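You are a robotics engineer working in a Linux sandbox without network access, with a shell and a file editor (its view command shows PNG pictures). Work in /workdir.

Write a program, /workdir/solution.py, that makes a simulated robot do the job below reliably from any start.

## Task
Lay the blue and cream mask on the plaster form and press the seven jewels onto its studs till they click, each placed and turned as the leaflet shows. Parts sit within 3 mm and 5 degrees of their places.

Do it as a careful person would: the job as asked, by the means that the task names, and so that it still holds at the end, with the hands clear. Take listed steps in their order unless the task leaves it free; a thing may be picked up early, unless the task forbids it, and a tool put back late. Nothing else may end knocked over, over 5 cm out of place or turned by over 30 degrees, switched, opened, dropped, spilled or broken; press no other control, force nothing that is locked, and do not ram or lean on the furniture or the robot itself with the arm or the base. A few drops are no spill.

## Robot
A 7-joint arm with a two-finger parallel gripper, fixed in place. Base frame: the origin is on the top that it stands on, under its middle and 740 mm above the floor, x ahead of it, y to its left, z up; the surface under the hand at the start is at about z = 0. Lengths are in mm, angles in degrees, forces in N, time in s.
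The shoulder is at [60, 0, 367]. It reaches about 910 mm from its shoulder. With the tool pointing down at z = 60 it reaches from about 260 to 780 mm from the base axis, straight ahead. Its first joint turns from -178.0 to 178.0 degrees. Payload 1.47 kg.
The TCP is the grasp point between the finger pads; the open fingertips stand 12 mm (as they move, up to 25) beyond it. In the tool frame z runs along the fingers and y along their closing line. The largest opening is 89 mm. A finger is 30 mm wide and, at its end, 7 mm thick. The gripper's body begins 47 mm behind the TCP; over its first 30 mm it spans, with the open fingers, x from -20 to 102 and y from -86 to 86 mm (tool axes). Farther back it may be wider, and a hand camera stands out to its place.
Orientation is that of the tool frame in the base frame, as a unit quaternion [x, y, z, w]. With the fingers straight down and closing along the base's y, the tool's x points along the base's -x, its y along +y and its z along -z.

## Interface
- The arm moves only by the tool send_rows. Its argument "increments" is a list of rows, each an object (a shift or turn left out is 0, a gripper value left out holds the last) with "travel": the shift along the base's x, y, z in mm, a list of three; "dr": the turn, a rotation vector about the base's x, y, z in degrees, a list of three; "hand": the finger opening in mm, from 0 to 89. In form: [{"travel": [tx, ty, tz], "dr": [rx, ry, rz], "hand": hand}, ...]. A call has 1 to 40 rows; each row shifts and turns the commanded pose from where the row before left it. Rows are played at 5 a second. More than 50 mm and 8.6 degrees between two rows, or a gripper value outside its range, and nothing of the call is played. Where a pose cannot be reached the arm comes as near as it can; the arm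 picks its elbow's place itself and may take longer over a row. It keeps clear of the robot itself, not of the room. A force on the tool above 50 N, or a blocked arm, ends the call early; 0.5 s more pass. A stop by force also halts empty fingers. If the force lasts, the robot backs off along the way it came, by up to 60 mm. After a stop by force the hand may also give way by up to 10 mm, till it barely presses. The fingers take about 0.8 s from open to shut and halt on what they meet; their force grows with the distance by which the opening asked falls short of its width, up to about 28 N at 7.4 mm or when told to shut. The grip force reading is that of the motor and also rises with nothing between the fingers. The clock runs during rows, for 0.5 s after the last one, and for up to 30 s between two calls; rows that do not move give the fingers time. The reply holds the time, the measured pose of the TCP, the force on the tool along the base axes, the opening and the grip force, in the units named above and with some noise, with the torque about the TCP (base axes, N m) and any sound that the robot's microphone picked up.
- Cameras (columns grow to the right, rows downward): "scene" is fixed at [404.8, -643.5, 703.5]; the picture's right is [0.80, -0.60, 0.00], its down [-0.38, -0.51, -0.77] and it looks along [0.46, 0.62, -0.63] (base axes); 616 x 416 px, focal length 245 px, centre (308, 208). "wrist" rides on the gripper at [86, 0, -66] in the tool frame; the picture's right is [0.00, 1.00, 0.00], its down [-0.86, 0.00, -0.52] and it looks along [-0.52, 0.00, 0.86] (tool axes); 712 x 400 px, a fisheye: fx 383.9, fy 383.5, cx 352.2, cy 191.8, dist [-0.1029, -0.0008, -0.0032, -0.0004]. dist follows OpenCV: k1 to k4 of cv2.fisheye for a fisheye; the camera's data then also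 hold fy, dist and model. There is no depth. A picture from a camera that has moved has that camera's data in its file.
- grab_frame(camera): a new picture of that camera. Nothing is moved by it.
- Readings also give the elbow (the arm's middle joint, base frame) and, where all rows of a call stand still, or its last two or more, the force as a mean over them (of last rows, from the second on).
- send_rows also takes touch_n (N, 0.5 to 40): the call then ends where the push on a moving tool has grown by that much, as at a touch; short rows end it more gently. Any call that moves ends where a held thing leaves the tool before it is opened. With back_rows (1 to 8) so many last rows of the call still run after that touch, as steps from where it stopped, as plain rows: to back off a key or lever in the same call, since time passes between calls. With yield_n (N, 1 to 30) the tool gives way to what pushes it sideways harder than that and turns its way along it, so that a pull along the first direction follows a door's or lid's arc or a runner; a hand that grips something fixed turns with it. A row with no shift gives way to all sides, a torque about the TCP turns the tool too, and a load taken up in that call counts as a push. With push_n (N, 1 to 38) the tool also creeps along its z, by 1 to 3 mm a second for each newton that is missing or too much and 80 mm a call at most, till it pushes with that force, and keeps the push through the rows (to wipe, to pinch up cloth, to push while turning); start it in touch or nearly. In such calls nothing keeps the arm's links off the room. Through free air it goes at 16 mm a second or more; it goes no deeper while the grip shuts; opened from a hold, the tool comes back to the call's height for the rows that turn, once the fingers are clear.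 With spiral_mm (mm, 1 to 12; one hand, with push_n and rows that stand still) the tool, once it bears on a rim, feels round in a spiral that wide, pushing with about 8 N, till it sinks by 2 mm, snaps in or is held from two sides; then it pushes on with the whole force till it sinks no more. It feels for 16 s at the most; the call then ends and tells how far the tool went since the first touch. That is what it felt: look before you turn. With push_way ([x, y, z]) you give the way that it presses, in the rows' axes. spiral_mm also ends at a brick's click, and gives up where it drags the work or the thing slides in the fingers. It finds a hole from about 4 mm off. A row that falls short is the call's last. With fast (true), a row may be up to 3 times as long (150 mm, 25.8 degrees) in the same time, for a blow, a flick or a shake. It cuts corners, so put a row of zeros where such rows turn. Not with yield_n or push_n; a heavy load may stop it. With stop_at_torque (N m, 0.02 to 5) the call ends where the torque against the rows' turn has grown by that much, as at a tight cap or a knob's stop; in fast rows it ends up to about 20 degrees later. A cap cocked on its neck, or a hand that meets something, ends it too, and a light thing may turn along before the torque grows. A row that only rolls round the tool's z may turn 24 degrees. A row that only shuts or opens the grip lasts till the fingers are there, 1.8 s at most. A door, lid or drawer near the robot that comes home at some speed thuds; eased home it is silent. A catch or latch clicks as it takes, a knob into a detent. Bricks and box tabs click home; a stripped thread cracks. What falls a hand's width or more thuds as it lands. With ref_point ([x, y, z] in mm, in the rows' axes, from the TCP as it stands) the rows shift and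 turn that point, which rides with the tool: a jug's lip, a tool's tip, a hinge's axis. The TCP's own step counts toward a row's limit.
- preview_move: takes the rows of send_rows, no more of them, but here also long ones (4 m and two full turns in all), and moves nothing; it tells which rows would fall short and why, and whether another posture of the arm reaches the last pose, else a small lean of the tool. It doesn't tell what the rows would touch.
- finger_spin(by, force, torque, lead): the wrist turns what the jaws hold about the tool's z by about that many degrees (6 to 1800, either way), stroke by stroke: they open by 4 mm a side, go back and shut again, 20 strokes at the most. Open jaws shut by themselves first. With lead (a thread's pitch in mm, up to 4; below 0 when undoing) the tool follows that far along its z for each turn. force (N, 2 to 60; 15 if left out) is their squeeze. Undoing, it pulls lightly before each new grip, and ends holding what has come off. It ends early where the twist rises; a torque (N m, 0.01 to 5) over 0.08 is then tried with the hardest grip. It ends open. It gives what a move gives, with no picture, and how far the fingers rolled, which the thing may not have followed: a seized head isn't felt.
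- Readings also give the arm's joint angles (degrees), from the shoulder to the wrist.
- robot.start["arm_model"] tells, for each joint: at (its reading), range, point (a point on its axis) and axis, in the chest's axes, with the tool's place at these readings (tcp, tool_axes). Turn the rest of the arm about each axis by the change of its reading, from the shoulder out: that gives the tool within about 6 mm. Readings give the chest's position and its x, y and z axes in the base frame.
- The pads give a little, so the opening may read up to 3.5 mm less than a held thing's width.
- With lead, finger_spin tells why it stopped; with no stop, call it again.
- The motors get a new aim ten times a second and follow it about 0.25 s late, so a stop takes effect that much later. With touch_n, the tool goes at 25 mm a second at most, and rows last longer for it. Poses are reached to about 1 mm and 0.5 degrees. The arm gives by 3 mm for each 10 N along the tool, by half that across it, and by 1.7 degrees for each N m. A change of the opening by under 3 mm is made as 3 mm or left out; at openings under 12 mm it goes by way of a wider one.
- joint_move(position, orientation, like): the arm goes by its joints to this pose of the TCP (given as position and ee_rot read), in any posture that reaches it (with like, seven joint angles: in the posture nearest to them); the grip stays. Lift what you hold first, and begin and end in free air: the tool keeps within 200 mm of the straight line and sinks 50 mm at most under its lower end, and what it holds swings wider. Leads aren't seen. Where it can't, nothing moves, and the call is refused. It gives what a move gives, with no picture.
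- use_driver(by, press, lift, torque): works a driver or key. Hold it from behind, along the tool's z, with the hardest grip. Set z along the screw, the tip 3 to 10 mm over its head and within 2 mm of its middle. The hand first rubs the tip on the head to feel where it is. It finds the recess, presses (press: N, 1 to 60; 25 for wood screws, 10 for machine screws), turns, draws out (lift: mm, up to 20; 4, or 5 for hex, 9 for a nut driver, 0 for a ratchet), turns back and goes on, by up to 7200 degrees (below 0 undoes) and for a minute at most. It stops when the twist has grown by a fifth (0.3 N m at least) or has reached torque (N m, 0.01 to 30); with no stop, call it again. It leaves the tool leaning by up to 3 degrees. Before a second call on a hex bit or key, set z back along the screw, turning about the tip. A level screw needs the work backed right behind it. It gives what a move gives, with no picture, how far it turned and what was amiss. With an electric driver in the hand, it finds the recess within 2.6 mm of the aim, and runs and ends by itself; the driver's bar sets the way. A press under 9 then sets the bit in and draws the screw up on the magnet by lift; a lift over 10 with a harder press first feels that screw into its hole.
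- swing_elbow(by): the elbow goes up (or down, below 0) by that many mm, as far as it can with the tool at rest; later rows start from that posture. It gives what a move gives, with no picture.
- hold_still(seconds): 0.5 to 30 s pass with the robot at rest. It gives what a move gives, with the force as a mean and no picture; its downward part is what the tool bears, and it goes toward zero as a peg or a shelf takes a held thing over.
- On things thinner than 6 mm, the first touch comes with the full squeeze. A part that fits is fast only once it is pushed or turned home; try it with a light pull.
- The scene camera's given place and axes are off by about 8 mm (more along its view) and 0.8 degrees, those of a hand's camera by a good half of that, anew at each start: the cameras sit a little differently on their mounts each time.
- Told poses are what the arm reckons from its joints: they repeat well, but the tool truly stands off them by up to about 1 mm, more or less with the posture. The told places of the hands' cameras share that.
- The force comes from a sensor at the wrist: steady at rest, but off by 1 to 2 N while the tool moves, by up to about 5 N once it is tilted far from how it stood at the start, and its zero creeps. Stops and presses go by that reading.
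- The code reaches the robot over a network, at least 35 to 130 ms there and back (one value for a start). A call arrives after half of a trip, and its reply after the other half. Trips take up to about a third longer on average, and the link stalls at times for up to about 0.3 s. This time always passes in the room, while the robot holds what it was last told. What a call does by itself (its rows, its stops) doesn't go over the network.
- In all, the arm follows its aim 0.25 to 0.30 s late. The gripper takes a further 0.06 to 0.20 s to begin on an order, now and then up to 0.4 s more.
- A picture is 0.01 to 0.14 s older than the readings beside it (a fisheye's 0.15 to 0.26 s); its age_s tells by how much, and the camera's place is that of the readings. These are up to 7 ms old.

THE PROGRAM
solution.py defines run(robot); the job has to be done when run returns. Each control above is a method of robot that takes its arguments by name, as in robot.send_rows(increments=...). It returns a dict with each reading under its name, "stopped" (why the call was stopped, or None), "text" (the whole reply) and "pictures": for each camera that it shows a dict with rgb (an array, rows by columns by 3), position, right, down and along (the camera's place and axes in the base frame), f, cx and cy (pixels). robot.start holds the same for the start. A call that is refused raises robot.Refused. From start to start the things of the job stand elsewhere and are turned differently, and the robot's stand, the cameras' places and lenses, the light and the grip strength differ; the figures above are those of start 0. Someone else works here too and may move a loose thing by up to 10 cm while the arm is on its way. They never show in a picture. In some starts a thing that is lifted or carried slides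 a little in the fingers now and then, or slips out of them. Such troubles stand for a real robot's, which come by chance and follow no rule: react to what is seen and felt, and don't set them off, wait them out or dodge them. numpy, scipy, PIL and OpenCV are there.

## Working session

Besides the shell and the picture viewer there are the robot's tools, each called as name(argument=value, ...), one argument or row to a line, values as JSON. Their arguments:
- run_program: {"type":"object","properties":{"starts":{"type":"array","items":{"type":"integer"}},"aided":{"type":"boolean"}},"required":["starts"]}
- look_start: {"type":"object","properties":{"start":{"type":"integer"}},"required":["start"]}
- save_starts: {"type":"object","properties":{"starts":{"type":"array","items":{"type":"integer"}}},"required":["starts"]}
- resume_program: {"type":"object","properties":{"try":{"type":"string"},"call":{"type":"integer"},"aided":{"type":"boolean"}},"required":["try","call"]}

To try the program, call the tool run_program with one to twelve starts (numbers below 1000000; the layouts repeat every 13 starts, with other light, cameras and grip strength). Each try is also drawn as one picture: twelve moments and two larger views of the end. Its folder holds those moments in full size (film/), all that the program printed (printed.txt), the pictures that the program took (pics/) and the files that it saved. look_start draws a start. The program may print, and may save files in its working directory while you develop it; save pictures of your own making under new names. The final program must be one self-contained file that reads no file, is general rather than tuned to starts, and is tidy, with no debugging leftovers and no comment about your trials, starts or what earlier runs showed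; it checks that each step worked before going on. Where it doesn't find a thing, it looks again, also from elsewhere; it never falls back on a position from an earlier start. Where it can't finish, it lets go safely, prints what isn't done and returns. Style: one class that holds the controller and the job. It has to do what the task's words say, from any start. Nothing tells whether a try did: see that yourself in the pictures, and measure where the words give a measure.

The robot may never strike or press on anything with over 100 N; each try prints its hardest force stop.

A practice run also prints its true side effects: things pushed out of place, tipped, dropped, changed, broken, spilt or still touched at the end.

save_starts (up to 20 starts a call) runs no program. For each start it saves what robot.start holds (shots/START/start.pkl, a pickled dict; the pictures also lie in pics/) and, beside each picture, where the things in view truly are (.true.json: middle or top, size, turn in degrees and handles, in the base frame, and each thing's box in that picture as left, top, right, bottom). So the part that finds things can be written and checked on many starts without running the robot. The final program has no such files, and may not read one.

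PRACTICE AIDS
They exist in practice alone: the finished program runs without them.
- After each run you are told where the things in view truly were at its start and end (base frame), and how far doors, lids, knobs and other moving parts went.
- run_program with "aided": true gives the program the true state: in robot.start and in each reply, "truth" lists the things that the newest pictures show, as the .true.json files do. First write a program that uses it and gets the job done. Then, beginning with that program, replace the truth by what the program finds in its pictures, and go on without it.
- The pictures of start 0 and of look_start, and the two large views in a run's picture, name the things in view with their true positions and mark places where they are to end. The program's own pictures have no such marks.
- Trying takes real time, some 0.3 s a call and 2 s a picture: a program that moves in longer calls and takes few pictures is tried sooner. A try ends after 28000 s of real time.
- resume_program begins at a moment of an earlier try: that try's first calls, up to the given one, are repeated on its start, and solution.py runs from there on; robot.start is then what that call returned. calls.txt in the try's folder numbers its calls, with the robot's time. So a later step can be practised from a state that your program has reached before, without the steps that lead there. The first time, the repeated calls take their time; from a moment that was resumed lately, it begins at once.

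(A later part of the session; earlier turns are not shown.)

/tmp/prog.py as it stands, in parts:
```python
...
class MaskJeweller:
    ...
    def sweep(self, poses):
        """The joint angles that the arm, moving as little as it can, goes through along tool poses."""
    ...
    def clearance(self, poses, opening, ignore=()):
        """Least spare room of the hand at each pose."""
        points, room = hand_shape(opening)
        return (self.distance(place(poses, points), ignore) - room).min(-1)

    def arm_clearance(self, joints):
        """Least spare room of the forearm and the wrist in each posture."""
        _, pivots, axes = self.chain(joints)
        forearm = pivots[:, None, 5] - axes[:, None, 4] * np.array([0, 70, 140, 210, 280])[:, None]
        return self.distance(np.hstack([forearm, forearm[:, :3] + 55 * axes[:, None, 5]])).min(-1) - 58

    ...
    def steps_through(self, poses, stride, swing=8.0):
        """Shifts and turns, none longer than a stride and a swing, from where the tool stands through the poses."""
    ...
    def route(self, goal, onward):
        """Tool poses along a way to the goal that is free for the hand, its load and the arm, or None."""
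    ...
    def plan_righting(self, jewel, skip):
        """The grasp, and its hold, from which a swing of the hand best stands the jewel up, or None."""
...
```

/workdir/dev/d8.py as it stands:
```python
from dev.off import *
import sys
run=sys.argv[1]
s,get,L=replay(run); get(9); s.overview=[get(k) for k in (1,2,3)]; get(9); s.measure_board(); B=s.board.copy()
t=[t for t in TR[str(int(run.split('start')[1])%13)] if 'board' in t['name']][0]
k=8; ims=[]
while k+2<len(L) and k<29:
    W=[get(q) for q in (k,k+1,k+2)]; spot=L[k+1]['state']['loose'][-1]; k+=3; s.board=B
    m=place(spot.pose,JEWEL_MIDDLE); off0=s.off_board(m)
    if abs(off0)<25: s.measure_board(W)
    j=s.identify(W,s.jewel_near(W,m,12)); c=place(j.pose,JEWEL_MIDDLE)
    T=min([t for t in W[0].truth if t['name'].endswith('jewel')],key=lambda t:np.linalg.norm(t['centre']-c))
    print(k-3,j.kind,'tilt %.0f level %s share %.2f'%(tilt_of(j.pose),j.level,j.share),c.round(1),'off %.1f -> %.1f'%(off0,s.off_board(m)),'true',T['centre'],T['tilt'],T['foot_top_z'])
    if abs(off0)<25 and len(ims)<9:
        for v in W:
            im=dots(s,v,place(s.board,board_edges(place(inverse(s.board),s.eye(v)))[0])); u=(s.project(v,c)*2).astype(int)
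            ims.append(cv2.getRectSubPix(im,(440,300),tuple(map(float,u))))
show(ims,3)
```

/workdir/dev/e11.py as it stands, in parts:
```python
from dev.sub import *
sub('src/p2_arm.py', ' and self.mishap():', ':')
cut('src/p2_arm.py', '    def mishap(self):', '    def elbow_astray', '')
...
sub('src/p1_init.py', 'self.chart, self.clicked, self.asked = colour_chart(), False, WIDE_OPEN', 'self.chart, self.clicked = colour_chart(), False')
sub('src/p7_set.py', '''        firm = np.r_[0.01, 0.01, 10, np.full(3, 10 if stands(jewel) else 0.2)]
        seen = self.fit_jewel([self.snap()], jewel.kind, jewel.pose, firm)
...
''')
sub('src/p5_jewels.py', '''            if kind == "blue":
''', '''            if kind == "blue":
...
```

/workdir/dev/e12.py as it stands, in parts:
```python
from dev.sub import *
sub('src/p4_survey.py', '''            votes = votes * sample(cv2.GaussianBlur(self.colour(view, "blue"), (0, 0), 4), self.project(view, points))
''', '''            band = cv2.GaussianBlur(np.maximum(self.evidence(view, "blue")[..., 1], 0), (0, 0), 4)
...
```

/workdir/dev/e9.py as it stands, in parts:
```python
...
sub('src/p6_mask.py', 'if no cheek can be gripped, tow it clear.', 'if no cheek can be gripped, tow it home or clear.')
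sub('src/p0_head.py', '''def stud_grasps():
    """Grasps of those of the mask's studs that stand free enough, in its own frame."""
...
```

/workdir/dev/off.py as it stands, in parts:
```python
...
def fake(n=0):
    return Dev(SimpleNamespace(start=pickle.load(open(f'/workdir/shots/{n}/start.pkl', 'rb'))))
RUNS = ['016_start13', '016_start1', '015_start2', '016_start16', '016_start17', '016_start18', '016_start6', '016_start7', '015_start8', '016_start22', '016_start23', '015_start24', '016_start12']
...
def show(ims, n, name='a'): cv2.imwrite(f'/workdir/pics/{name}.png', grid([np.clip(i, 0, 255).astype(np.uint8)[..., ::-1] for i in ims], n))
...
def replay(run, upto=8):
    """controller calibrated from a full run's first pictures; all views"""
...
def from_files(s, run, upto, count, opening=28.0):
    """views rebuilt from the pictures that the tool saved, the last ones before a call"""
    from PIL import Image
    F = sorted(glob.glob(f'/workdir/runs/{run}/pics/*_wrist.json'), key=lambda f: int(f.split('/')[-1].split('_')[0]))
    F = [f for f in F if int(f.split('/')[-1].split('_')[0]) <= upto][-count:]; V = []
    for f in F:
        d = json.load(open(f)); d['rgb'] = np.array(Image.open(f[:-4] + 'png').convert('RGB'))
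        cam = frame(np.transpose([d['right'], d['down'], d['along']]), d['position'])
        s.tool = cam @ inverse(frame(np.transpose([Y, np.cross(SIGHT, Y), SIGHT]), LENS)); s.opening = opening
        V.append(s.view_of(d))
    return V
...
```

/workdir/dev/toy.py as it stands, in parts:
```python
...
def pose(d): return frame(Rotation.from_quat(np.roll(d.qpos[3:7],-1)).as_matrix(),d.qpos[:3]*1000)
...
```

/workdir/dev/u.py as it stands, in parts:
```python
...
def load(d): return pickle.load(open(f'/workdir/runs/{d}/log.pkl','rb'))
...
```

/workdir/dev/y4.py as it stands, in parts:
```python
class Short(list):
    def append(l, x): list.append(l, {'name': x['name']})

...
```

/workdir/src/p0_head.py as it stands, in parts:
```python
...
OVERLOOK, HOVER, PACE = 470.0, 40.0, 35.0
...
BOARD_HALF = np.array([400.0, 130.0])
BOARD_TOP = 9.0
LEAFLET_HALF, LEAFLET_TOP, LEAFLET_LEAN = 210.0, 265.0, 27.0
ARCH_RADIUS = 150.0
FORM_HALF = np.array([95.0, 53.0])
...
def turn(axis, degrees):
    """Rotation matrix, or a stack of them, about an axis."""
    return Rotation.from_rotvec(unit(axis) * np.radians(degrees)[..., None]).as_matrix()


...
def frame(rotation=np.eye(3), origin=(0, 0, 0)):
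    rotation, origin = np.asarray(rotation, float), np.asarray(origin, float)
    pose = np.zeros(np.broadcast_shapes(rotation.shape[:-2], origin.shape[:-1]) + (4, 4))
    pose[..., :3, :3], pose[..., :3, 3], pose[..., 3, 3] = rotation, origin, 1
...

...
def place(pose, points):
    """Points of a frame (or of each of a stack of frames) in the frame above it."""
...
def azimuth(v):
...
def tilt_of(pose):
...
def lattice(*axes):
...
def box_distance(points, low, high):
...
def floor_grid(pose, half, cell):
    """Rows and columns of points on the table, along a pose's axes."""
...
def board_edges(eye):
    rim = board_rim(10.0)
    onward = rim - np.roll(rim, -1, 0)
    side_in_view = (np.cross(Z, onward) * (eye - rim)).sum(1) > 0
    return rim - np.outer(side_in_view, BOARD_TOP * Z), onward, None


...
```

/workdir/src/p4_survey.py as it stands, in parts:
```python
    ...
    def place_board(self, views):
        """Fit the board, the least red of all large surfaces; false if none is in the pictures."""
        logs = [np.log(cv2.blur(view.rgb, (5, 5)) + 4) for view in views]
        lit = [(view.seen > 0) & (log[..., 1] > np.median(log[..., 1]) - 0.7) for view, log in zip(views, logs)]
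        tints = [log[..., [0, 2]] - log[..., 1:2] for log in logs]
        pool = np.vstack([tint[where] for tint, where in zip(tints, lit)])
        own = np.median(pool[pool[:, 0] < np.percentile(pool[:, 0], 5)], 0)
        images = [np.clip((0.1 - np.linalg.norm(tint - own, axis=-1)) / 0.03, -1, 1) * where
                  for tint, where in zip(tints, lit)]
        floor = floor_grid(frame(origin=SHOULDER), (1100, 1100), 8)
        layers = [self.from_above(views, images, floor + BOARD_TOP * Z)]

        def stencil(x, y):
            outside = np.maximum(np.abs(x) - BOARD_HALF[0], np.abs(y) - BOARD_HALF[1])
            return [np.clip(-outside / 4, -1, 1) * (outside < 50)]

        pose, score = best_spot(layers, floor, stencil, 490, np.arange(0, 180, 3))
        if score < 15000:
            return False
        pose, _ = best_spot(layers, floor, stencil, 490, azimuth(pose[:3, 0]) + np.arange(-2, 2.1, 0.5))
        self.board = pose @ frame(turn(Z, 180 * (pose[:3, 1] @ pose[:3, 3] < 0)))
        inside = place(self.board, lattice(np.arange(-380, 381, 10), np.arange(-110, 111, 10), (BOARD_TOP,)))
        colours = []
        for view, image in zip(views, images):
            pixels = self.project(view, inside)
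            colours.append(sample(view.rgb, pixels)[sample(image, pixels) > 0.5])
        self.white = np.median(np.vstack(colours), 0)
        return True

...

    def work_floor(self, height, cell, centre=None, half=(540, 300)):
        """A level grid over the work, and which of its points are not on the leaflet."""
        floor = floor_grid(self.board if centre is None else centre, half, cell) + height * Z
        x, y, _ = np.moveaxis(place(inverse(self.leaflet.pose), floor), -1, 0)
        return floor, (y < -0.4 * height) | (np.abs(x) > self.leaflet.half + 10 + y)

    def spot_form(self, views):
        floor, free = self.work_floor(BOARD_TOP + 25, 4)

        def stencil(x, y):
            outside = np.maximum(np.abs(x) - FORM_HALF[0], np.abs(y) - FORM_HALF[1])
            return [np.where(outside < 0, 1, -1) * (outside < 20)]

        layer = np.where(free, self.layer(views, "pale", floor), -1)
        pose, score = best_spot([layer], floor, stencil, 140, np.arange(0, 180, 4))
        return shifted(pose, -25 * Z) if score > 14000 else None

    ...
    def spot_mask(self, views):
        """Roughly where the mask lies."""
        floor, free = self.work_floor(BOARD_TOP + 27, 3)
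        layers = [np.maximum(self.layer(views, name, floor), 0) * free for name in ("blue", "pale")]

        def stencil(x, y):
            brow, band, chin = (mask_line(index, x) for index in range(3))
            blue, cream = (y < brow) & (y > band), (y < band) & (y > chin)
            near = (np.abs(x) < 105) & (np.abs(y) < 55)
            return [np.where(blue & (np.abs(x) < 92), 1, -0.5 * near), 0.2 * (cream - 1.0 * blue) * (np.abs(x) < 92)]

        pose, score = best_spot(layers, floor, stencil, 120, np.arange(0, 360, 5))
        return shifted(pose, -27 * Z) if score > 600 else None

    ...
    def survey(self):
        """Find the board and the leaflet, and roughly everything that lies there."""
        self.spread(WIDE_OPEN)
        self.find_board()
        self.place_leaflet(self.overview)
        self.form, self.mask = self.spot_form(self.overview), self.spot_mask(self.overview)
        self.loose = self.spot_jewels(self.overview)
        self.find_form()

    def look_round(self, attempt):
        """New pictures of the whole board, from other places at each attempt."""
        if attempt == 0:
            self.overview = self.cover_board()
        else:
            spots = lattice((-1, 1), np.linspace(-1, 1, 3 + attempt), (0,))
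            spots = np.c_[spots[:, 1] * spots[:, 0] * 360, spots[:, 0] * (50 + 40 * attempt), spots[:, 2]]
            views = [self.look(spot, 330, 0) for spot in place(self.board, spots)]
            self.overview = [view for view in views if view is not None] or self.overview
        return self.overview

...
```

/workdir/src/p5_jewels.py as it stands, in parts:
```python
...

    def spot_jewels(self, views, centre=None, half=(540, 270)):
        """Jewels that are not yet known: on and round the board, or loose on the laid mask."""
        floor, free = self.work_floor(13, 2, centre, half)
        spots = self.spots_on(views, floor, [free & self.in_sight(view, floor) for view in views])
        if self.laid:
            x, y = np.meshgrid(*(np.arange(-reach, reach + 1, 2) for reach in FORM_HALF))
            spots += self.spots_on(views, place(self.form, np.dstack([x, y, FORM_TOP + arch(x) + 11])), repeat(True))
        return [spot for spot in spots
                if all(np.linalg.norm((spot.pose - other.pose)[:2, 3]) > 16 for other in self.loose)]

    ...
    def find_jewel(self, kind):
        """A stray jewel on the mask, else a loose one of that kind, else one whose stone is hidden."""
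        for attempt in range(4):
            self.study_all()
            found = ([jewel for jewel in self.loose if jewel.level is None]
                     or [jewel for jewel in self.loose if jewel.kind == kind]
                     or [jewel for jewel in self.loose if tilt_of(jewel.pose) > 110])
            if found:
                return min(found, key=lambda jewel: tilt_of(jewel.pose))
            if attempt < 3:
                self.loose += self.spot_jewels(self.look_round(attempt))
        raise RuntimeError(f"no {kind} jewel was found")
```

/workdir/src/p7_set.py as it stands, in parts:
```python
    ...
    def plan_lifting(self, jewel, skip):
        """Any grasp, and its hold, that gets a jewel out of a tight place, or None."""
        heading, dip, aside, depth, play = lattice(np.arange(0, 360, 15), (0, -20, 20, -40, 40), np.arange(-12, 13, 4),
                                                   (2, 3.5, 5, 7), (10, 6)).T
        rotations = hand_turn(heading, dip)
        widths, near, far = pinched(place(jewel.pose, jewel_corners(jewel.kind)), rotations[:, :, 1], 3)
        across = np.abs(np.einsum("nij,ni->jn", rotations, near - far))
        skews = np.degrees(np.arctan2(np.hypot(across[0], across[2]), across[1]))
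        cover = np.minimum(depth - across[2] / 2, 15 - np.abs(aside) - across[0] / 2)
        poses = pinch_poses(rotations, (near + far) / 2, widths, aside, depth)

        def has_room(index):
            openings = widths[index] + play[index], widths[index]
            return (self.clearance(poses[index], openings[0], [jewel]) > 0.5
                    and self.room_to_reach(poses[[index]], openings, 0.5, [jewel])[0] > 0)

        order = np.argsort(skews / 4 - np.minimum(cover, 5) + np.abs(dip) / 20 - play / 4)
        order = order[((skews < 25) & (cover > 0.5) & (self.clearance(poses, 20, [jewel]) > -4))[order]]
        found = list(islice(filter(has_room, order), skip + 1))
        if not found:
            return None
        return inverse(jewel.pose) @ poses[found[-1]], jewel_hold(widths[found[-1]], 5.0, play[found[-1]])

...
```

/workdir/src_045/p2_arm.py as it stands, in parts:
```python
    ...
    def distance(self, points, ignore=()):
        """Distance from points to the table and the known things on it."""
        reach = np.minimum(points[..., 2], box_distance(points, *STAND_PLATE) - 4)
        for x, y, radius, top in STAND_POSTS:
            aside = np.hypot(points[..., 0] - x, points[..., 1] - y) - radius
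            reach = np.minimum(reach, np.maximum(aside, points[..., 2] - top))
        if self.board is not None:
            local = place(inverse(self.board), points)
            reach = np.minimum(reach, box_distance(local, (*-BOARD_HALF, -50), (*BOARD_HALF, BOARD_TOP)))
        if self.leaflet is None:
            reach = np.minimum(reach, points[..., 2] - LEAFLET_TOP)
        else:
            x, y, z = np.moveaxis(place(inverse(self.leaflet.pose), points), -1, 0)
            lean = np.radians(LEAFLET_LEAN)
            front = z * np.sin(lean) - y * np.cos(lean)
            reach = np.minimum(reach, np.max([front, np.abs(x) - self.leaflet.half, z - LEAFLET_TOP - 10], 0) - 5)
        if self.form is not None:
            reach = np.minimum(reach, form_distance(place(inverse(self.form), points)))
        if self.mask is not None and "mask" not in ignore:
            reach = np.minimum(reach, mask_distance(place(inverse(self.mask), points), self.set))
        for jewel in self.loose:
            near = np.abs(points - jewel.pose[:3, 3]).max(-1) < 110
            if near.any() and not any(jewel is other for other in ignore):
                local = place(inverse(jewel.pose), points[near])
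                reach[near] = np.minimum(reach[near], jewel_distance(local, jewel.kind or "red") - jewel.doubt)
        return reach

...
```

View /workdir/pics/a.png

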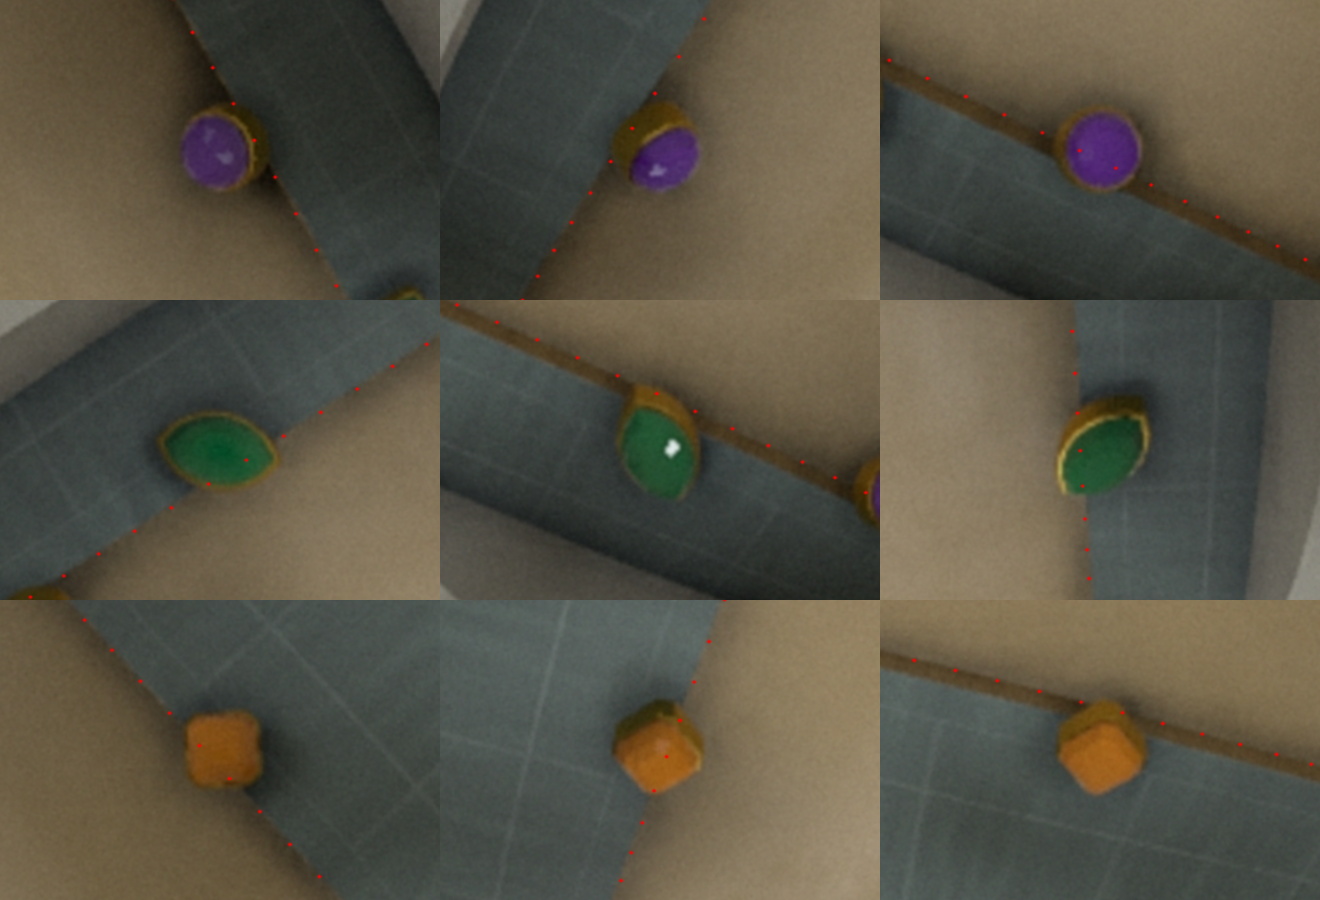

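```bash
cd /workdir && cat > /tmp/e.py <<'E'
from dev.sub import *
sub('src/p0_head.py','''    onward = rim - np.roll(rim, -1, 0)
    side_in_view = (np.cross(Z, onward) * (eye - rim)).sum(1) > 0
    return rim - np.outer(side_in_view, BOARD_TOP * Z), onward, None
''','''    return rim, rim - np.roll(rim, -1, 0), None
''')
E
dev/py /tmp/e.py; dev/py dev/d8.py 046_start102; cat > dev/d9.py <<'E'
from dev.off import *
import time, resource
s,get,L=replay('046_start102'); get(len(L)-1)
print([(j.kind,j.pose[:3,3].round(0),round(tilt_of(j.pose))) for j in s.loose])
s.joints=L[-1]['joints']
mem=lambda:resource.getrusage(resource.RUSAGE_SELF).ru_maxrss//1024
print(mem())
j=s.loose[1]
for f in (s.plan_righting,s.plan_lifting):
    t=time.time(); r=f(j,0); print(f.__name__,r is None,time.time()-t,mem())
E
dev/py dev/d9.py
```

```text
8 purple tilt 31 level 0.0 share 0.78 [345.2 160.8   9.9] off 8.7 -> 8.9 true [346.0, 161.0, 11.0] 37 [-2.0, 24.0]
11 green tilt 1 level 9.0 share 0.85 [402.9 173.3  14.7] off -5.4 -> -4.9 true [404.0, 174.0, 16.0] 0 [9.0, 23.0]
14 orange tilt 0 level 9.0 share 0.90 [632.9 169.6  14.2] off -1.9 -> -0.7 true [634.0, 171.0, 16.0] 0 [9.0, 23.0]
17 green tilt 0 level 9.0 share 0.83 [752.6 224.4  14.4] off -13.2 -> -16.3 true [753.0, 225.0, 16.0] 0 [9.0, 23.0]
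20 red tilt 0 level 9.0 share 0.78 [645.9 406.3  14.5] off -20.1 -> -21.3 true [646.0, 410.0, 16.0] 0 [9.0, 23.0]
23 orange tilt 0 level 9.0 share 0.84 [600.8 401.4  14.1] off -26.2 -> -26.2 true [601.0, 402.0, 16.0] 0 [9.0, 23.0]
26 purple tilt 1 level 9.0 share 0.67 [448.5 411.4  14.8] off -14.5 -> -15.0 true [450.0, 412.0, 16.0] 0 [9.0, 23.0]
[('purple', array([345., 163.,   4.]), 27), ('green', array([402., 174.,   9.]), 0), ('orange', array([635., 170.,   3.]), 17), ('green', array([753., 223.,   9.]), 0), ('red', array([647., 406.,   9.]), 0), ('orange', array([600., 401.,   9.]), 0), ('purple', array([449., 413.,   9.]), 0)]
173
plan_righting False 0.15178561210632324 189
plan_lifting False 2.1955621242523193 722
```

```bash
cd /workdir && cat > /tmp/e.py <<'E'
from dev.sub import *
sub('src/p7_set.py','''        order = order[((skews < 25) & (cover > 0.5) & (self.clearance(poses, 20, [jewel]) > -4))[order]]
''','''        room = np.concatenate([self.clearance(batch, 20, [jewel]) for batch in np.array_split(poses, 30)])
        order = order[((skews < 25) & (cover > 0.5) & (room > -4))[order]]
''')
sub('src/p5_jewels.py','''                self.loose += self.spot_jewels(self.look_round(attempt))
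''','''                self.loose += self.spot_jewels(self.look_round(attempt), self.board, np.add(SEARCHED, 70 * attempt))
''')
sub('src/p5_jewels.py','def spot_jewels(self, views, centre=None, half=(540, 270)):','def spot_jewels(self, views, centre, half):')
sub('src/p4_survey.py','self.loose = self.spot_jewels(self.overview)','self.loose = self.spot_jewels(self.overview, self.board, SEARCHED)')
sub('src/p4_survey.py','''    def work_floor(self, height, cell, centre=None, half=(540, 300)):
        """A level grid over the work, and which of its points are not on the leaflet."""
        floor = floor_grid(self.board if centre is None else centre, half, cell) + height * Z''','''    def work_floor(self, height, cell, centre, half):
        """A level grid round a pose, and which of its points are not on the leaflet."""
        floor = floor_grid(centre, half, cell) + height * Z''')
sub('src/p4_survey.py','self.work_floor(BOARD_TOP + 25, 4)','self.work_floor(BOARD_TOP + 25, 4, self.board, np.add(SEARCHED, 30))')
sub('src/p4_survey.py','self.work_floor(BOARD_TOP + 27, 3)','self.work_floor(BOARD_TOP + 27, 3, self.board, np.add(SEARCHED, 90))')
sub('src/p0_head.py','''BOARD_TOP = 9.0
''','''BOARD_TOP = 9.0
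SEARCHED = (540, 270)
''')
sub('src/p4_survey.py','''            spots = lattice((-1, 1), np.linspace(-1, 1, 3 + attempt), (0,))
            spots = np.c_[spots[:, 1] * spots[:, 0] * 360, spots[:, 0] * (50 + 40 * attempt), spots[:, 2]]
''','''            side, along = lattice((-1, 1), np.linspace(-360, 360, 3 + attempt)).T
            spots = np.c_[side * along, side * (50 + 55 * attempt) - 25 * attempt, 0 * side]
''')
E
dev/py /tmp/e.py; grep -n "blocked\|body" runs/045_start104/trace.txt runs/045_start108/trace.txt | cut -c1-330; sed -n '/^\[12[0-9]/,/^\[14[0-9]/p' runs/045_start104/trace.txt | cut -c1-200 | head -20; sed -n 128,134p runs/045_start104/calls.txt | cut -c1-300
```

```text
runs/045_start104/trace.txt:19:[131|37] play stopped: stopped in row 21: the arm was blocked (hand on something outside); the commanded pose is now the measured one
runs/045_start104/trace.txt:20:[131|37] travel FAILED [495.4 248.8  48.4] yaw 166.0 tilt 121.4 stopped in row 21: the arm was blocked (hand on something outside); the commanded pose is now the measured one
runs/045_start108/trace.txt:71:[420|72] play stopped: stopped in row 3: the arm was blocked (arm near the robot's body); the commanded pose is now the measured one
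runs/045_start108/trace.txt:73:[423|72] play stopped: stopped in row 1: the arm was blocked (arm near the robot's body); the commanded pose is now the measured one
[128|37] find_mask [249.  521.   23.7] yaw -41.7 tilt 0.1{blue a [250 520  46] y-42 t0} 0.95
[128|37] follow_form rel seat [ 0.   0.4 -0.6] [-0.  -0.  -0.1]
[128|37] plan_righting red tilt 178 hand 59 pitch 120
[131|37] play stopped: stopped in row 21: the arm was blocked (hand on something outside); the commanded pose is now the measured one
[131|37] travel FAILED [495.4 248.8  48.4] yaw 166.0 tilt 121.4 stopped in row 21: the arm was blocked (hand on something outside); the commanded pose is now the measured one
[131|37] take_jewel FAILED (0.96, [0.4, 1.7])
[141|40] identify red [450.2 261.6  13.8] yaw -133.8 tilt 176.8 share 0.96 views 3{red te [449 264   7] y-135 t180}
128 251.8 s grab_frame
129 253.8 s send_rows
130 255.0 s hold_still
131 259.8 s send_rows
132 262.4 s send_rows
133 263.6 s hold_still
134 263.7 s grab_frame
```

```bash
cd /workdir && sed -n 17,32p runs/045_start104/trace.txt | cut -c1-200; cat runs/045_start104/printed.txt | tail -5; cat > dev/d10.py <<'E'
from dev.off import *
s,get,L=replay('045_start104'); v=get(36); s.joints=L[36]['joints']; v2=get(37); s.tool=L[36]['tool']; s.opening=L[36]['opening']
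for k,x in L[37]['state'].items():
    if k!='mount': setattr(s,k,x)
s.laid=True
print([(j.kind,j.pose[:3,3].round(0),round(tilt_of(j.pose)),j.doubt) for j in s.loose])
j=[j for j in s.loose if j.kind=='red'][0]; j.doubt=1
g,h=s.plan_righting(j,0); goal=j.pose@g@frame(origin=-HOVER*Z); s.opening=h.wide
print(goal,h)
way=s.route(goal,HOVER*goal[:3,2]); P=np.array(list(accumulate(s.steps_through(way,PACE+2,8.4),nudged,initial=s.tool))); J=s.sweep(P)[1:]
for i,(p,q) in enumerate(zip(P,J)): print(i,p[:3,3].round(0),'%.0f %.0f'%(azimuth(p[:3,0]),tilt_of(p)),'%.0f %.0f'%(s.clearance(p,s.opening),s.arm_clearance(q[None])[0]),q.round(0))
print(s.leaflet, s.board[:3,3], azimuth(s.board[:3,0])); print([ (t['name'],t['centre'],t['size'],t['yaw']) for t in TR['0']])
show([v.rgb,v2.rgb,get(38).rgb,get(39).rgb],2)
E
dev/py dev/d10.py; ls runs/045_start104 runs/045_start104/film
```

```text
[128|37] follow_form rel seat [ 0.   0.4 -0.6] [-0.  -0.  -0.1]
[128|37] plan_righting red tilt 178 hand 59 pitch 120
[131|37] play stopped: stopped in row 21: the arm was blocked (hand on something outside); the commanded pose is now the measured one
[131|37] travel FAILED [495.4 248.8  48.4] yaw 166.0 tilt 121.4 stopped in row 21: the arm was blocked (hand on something outside); the commanded pose is now the measured one
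[131|37] take_jewel FAILED (0.96, [0.4, 1.7])
[141|40] identify red [450.2 261.6  13.8] yaw -133.8 tilt 176.8 share 0.96 views 3{red te [449 264   7] y-135 t180}
[141|40] plan_righting red tilt 177 hand 57 pitch 120
[151|41] take True want 20.9 got 20.8
   let go at tilt, fall, off (82, 0.4, 2.8) [433.1 221.8  21.1] yaw -92.3 tilt 82.1 hand 38
[168|45] identify red [450.2 221.3  -0.5] yaw -113.6 tilt 0.5 share 0.81 views 3{red te [454 220   7] y-114 t0}
[170|45] straighten 
[180|46] take True want 20.9 got 20.8
[186|48] measure_mask moved [0.  0.2 0.1] [-0.   0.  -0.1] 0.83
[186|48] slide 1.7 [ 4.1  2.6 19.8] y-120 t0 > [ 4.3  2.1 20.4] y-120 t0
   let go at tilt, fall, off (0, 0.9, -38.8) [385.7 241.2  10. ] yaw -83.0 tilt 0.4 hand 1
[208|52] find_mask [249.2 521.   24. ] yaw -41.7 tilt 0.1{blue a [250 520  46] y-42 t0} 0.95
Done: the mask is on the form with all seven jewels.
[('purple', array([404., 496.,   9.]), 0, 1.0), ('purple', array([306., 316.,   9.]), 0, 1.0), ('green', array([266., 300.,   9.]), 0, 1.0), ('orange', array([166., 316.,   9.]), 0, 1.0), ('green', array([230., 207.,   9.]), 0, 1.0), ('orange', array([321., 149.,   9.]), 0, 1.0), ('red', array([450., 262.,  14.]), 178, 8.0)]
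[[ -0.51   0.26  -0.82 495.38]
 [  0.13   0.96   0.23 248.83]
 [  0.85   0.01  -0.52  48.44]
 [  0.     0.     0.     1.  ]] Hold(wide=np.float64(32.94066518561378), width=np.float64(20.940665185613778), shut=0.0, least=np.float64(17.440665185613778), most=np.float64(24.440665185613778))
0 [245. 545. 153.] 100 176 63 182 [ 62.  35.  11.  98. -11.  51. -21.]
1 [240. 532. 187.] 100 176 97 160 [ 61.  29.  12. 101. -10.  54. -22.]
2 [236. 519. 222.] 100 176 127 161 [ 61.  24.  13. 103.  -8.  57. -23.]
3 [232. 505. 256.] 100 176 158 170 [ 60.  19.  13. 105.  -7.  60. -23.]
4 [227. 492. 290.] 100 176 192 163 [ 59.  14.  14. 105.  -6.  64. -24.]
5 [249. 484. 286.] 103 174 188 161 [ 57.  16.  13. 102.  -4.  68. -31.]
6 [269. 476. 282.] 106 171 189 170 [ 54.  19.  13.  99.  -2.  71. -38.]
7 [289. 466. 279.] 109 168 185 181 [ 52.  21.  12.  96.  -1.  74. -45.]
8 [308. 455. 276.] 112 165 181 179 [ 49.  23.  12.  93.   1.  78. -52.]
9 [326. 444. 274.] 116 162 178 173 [ 46.  26.  12.  90.   3.  81. -58.]
10 [343. 432. 272.] 119 158 176 167 [ 43.  28.  12.  88.   4.  84. -65.]
11 [360. 420. 271.] 121 155 158 160 [ 40.  30.  12.  85.   6.  87. -72.]
12 [376. 407. 270.] 124 152 132 165 [ 37.  33.  13.  82.   8.  91. -79.]
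13 [392. 393. 270.] 126 148 108 173 [ 33.  35.  13.  79.   9.  94. -86.]
14 [407. 378. 271.] 128 145 85 171 [ 30.  38.  14.  76.  11.  97. -92.]
15 [421. 363. 272.] 131 141 66 166 [ 26.  40.  14.  73.  12. 100. -99.]
16 [435. 347. 273.] 133 138 59 161 [  23.   42.   15.   70.   14.  104. -106.]
17 [448. 329. 276.] 137 135 40 155 [  19.   45.   16.   67.   15.  107. -112.]
18 [461. 311. 279.] 141 131 29 149 [  16.   47.   17.   64.   16.  110. -119.]
19 [473. 292. 282.] 147 128 32 142 [  12.   50.   18.   61.   17.  113. -126.]
20 [485. 271. 286.] 155 125 26 136 [   8.   52.   19.   58.   19.  116. -132.]
21 [495. 249. 290.] 166 121 40 129 [   5.   54.   20.   55.   20.  119. -139.]
22 [495. 249. 255.] 166 121 29 109 [   5.   56.   20.   58.   19.  116. -141.]
23 [495. 249. 221.] 166 121 29 92 [   5.   58.   19.   59.   18.  112. -143.]
24 [495. 249. 186.] 166 121 26 58 [   6.   61.   19.   60.   17.  109. -144.]
25 [495. 249. 152.] 166 121 26 56 [   6.   65.   18.   59.   16.  107. -146.]
26 [495. 249. 117.] 166 121 26 54 [   7.   69.   18.   57.   15.  105. -147.]
27 [495. 249.  83.] 166 121 26 53 [   7.   73.   17.   54.   14.  104. -148.]
28 [495. 249.  48.] 166 121 21 51 [   8.   79.   17.   50.   14.  103. -149.]
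namespace(pose=array([[ -0.08,   1.  ,   0.  , 484.53],
       [ -1.  ,  -0.08,   0.  , 554.4 ],
       [  0.  ,   0.  ,   1.  ,   0.  ],
       [  0.  ,   0.  ,   0.  ,   1.  ]]), half=215.0) [294.34 541.25   0.  ] -90.14859924015958
[('plaster face form', [249.0, 519.0, 37.0], [190.0, 106.0, 55.0], -42.0), ('blue and cream mask', [334.0, 765.0, 32.0], [190.0, 94.0, 47.0], 98.0), ('red teardrop jewel', [449.0, 264.0, 7.0], [21.0, 30.0, 14.0], -135.0), ('green pointed jewel', [267.0, 299.0, 16.0], [28.0, 17.0, 14.0], -166.0), ('green pointed jewel', [231.0, 206.0, 16.0], [28.0, 17.0, 14.0], -24.0), ('purple round jewel', [307.0, 315.0, 16.0], [19.0, 19.0, 14.0], 1.0), ('purple round jewel', [405.0, 496.0, 16.0], [19.0, 19.0, 14.0], -14.0), ('orange square jewel', [167.0, 315.0, 16.0], [16.0, 16.0, 14.0], -175.0), ('orange square jewel', [322.0, 149.0, 16.0], [16.0, 16.0, 14.0], 106.0), ('jewel project board', [295.0, 540.0, 5.0], [800.0, 260.0, 9.0], -90.0), ('jewel leaflet', [571.0, 543.0, 133.0], [420.0, 193.0, 265.0], -94.0)]
runs/045_start104:
calls.txt
film
film.png
log.pkl
pics
printed.txt
solution.py
trace.txt

runs/045_start104/film:
00_0s.png
01_44s.png
02_85s.png
03_126s.png
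04_201s.png
05_288s.png
06_403s.png
07_553s.png
08_755s.png
09_884s.png
10_1035s.png
11_1176s.png
```

```bash
cd /workdir && cat > /tmp/v.py <<'E'
import cv2,numpy as np
a=cv2.imread('runs/045_start104/film/04_201s.png'); b=cv2.imread('runs/045_start104/film/05_288s.png'); print(a.shape)
c=cv2.imread('pics/a.png'); w=c.shape[1]
t=np.hstack([a,b]); t=cv2.resize(t,(w,int(t.shape[0]*w/t.shape[1])))
cv2.imwrite('pics/b.png',np.vstack([t,c[:400]]))
E
dev/py /tmp/v.py; cat > /tmp/q.py <<'E'
from dev.off import *
L=load('045_start104')
for i in (36,37,38): print(L[i]['tool'].round(2),L[i]['joints'],L[i]['opening'],L[i]['t'])
E
dev/py /tmp/q.py
```

```text
(400, 640, 3)
[[ -0.17   0.99   0.01 244.8 ]
 [  0.98   0.17  -0.06 544.6 ]
 [ -0.06   0.    -1.   153.3 ]
 [  0.     0.     0.     1.  ]] [ 62.2  35.   11.3  98.1 -10.6  51.2 -21.3] 88.8 251.7
[[ -0.77   0.44  -0.47 485.7 ]
 [  0.38   0.9    0.23 244.9 ]
 [  0.52   0.    -0.86  71.7 ]
 [  0.     0.     0.     1.  ]] [   8.8   44.    13.8  100.7   14.9   59.  -143.5] 33.3 263.6
[[  0.07  -1.    -0.01 451.7 ]
 [ -1.    -0.07   0.07 256.1 ]
 [ -0.07   0.    -1.    90.1 ]
 [  0.     0.     0.     1.  ]] [ 42.2  24.9  -8.8 130.1  17.4  24.2 104.7] 33.3 274.7
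```

View /workdir/pics/b.png

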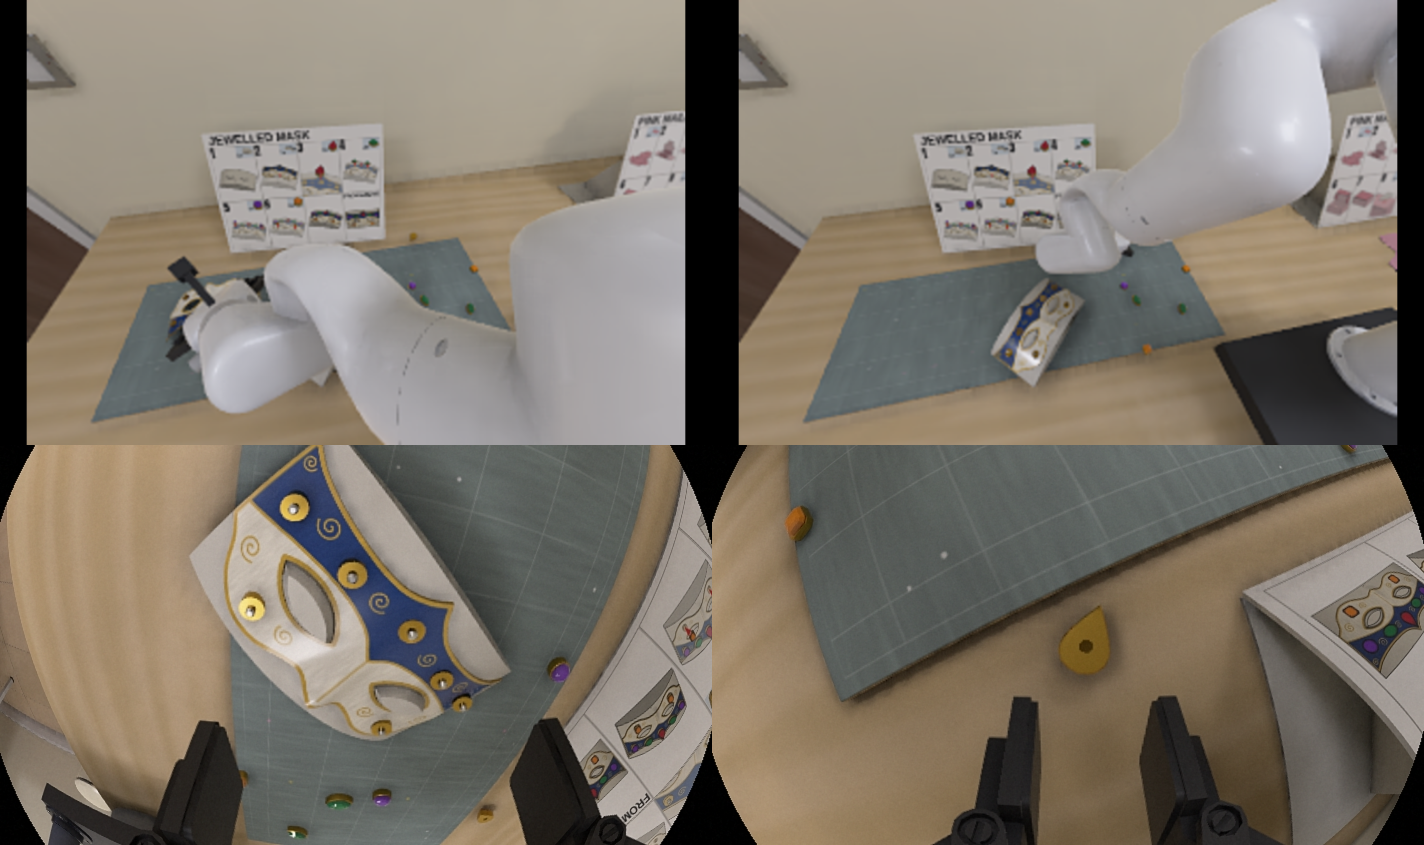

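```bash
cd /workdir && cat > dev/d11.py <<'E'
from dev.off import *
ims=[]
for n in range(13):
    st=pickle.load(open(f'shots/{n}/start.pkl','rb')); p=st['pictures']['scene']; T=TR[str(n)]
    b=[t for t in T if 'board' in t['name']][0]; B=frame(turn(Z,b['yaw']),[*b['centre'][:2],0]); B=B@frame(turn(Z,180*(B[:3,1]@B[:3,3]<0)))
    im=p['rgb'].copy(); A=np.array([p['right'],p['down'],p['along']])
    for y,c in ((400,(255,0,0)),(450,(0,200,0)),(500,(0,0,255))):
        q=(place(B,lattice(np.arange(-1200,1201,40),(y,),(0,)))-p['position'])@A.T; q=q[q[:,2]>50]
        for u in q[:,:2]/q[:,2:]*p['f']+[p['cx'],p['cy']]: cv2.circle(im,tuple(np.round(u).astype(int)),1,c,-1)
    cv2.putText(im,str(n),(5,20),0,.7,(255,0,0),2); ims.append(cv2.resize(im,(540,365)))
show(ims[:12],3)
E
dev/py dev/d11.py
```

```text
(no output)
```

View /workdir/pics/a.png

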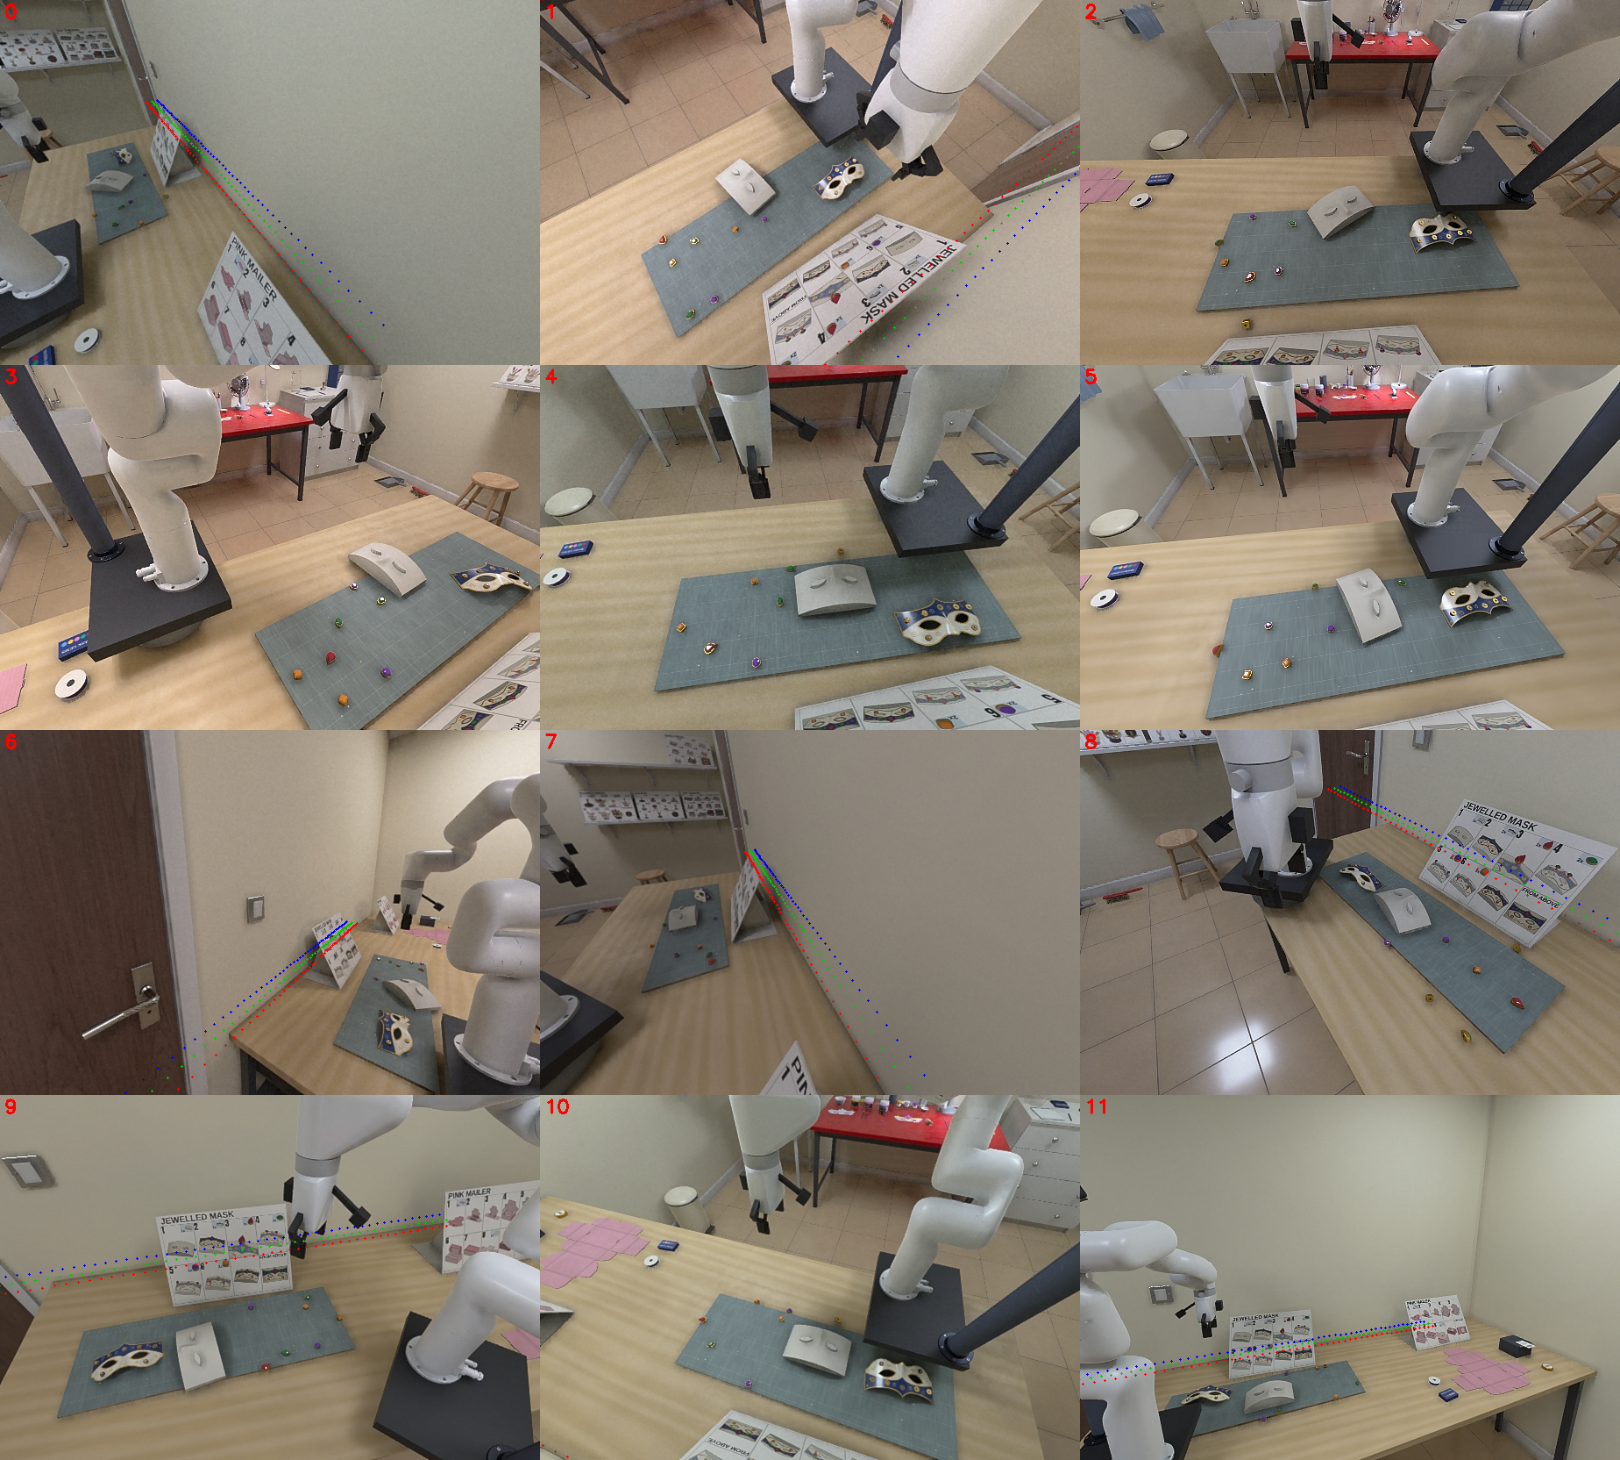

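```bash
cd /workdir && cat > /tmp/e.py <<'E'
from dev.sub import *
sub('src/p0_head.py','''SEARCHED = (540, 270)
''','''SEARCHED, WALL_BEHIND = (540, 270), 400.0
''')
sub('src/p2_arm.py','''            reach = np.minimum(reach, box_distance(local, (*-BOARD_HALF, -50), (*BOARD_HALF, BOARD_TOP)))
''','''            reach = np.minimum(reach, box_distance(local, (*-BOARD_HALF, -50), (*BOARD_HALF, BOARD_TOP)))
            reach = np.minimum(reach, WALL_BEHIND - local[..., 1])
''')
sub('src/p2_arm.py','"""Distance from points to the table and the known things on it."""','"""Distance from points to the wall, the table and the known things on it."""')
E
dev/py /tmp/e.py; sed -n 66,82p runs/045_start108/trace.txt | cut -c1-220; grep -h "blocked" runs/0[34]*/trace.txt | grep play | sed 's/.*blocked//' | sort | uniq -c; grep -l "something outside" runs/0[234]*/trace.txt; echo; sed -n 8,32p runs/045_start106/trace.txt | cut -c1-200
```

```text
[403|70] find_mask [310.5 261.8  23. ] yaw -0.1 tilt 0.5 0.84
[403|70] follow_form rel seat [-0.5  0.2 -0.9] [-0.7 -0.3  0. ]
[403|70] inspect ? ? ? ? least share 0.60
[403|70] plan_righting purple tilt 172 hand 36 pitch -136
[415|71] take True want 18.8 got 18.8
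[420|72] play stopped: stopped in row 3: the arm was blocked (arm near the robot's body); the commanded pose is now the measured one
   let go at tilt, fall, off (74, 23.1, 6.9) [-102.1  382.7   41.2] yaw 102.2 tilt 74.3 hand 62
[423|72] play stopped: stopped in row 1: the arm was blocked (arm near the robot's body); the commanded pose is now the measured one
[425|72] straighten 
[434|75] identify purple [-105.3  390.9   14. ] yaw 0.3 tilt 178.1 share 0.98 views 3{purple [-104  399    9] y157 t126}
[434|75] plan_righting purple tilt 178 hand 58 pitch 120
[445|76] take True want 18.8 got 18.8
[448] REFUSED joint_move it found no way there; nothing moved
[448] REFUSED joint_move it found no way there; nothing moved
[448] REFUSED joint_move it found no way there; nothing moved
[448] REFUSED joint_move it found no way there; nothing moved
[448] REFUSED joint_move it found no way there; nothing moved
      2  (arm near the robot's body); the commanded pose is now the measured one
      1  (hand on something outside); the commanded pose is now the measured one
runs/020_start1/trace.txt
runs/045_start104/trace.txt

[73|23] identify orange [730.3 326.5   8.2] yaw -7.3 tilt 0.4 share 0.81 views 3{orange [731 326  16] y174 t0}
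[82|26] identify red [649.8 363.8   8.9] yaw -44.6 tilt 1.3 share 0.73 views 3{red te [653 366  16] y-45 t0}
[91|29] identify purple [581.3 352.2   9.1] yaw 0.1 tilt 0.5 share 0.73 views 3{purple [582 352  16] y-124 t0}
[100|32] identify orange [631.3 462.7  12.5] yaw 12.9 tilt 135.2 share 0.87 views 3{orange [633 458   8] y99 t137}
[110|35] find_mask [119.6 260.1   9.5] yaw 7.9 tilt 0.1{blue a [120 260  32] y8 t0} 0.88
[113|36] measure_mask moved [-0.2  0.4  0.1] [-0.  -0.1  0. ] 0.93
[120|36] take True want 77.5 got 76.3
[123] REFUSED joint_move it found no way there; nothing moved
[123] REFUSED joint_move it found no way there; nothing moved
[123] REFUSED joint_move it found no way there; nothing moved
[123] REFUSED joint_move it found no way there; nothing moved
[123] REFUSED joint_move it found no way there; nothing moved
[123] REFUSED joint_move it found no way there; nothing moved
[123] REFUSED joint_move it found no way there; nothing moved
[123] REFUSED joint_move it found no way there; nothing moved
[123] REFUSED joint_move it found no way there; nothing moved
[123] REFUSED joint_move it found no way there; nothing moved
[122|36] straighten 
[123|36] play stopped: stopped in row 22: the held thing left the tool; the commanded pose is now the measured one
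[123|36] travel FAILED [368.5 148.6  85.7] yaw 32.9 tilt 160.1 stopped in row 22: the held thing left the tool; the commanded pose is now the measured one
[126|36] carry_mask height 6 form agreement 0.94
[135|39] measure_mask NONE 0.11
[135|39] measure_mask NONE 0.11
[135|39] measure_mask NONE 0.11
[135|39] measure_mask NONE 0.11
```

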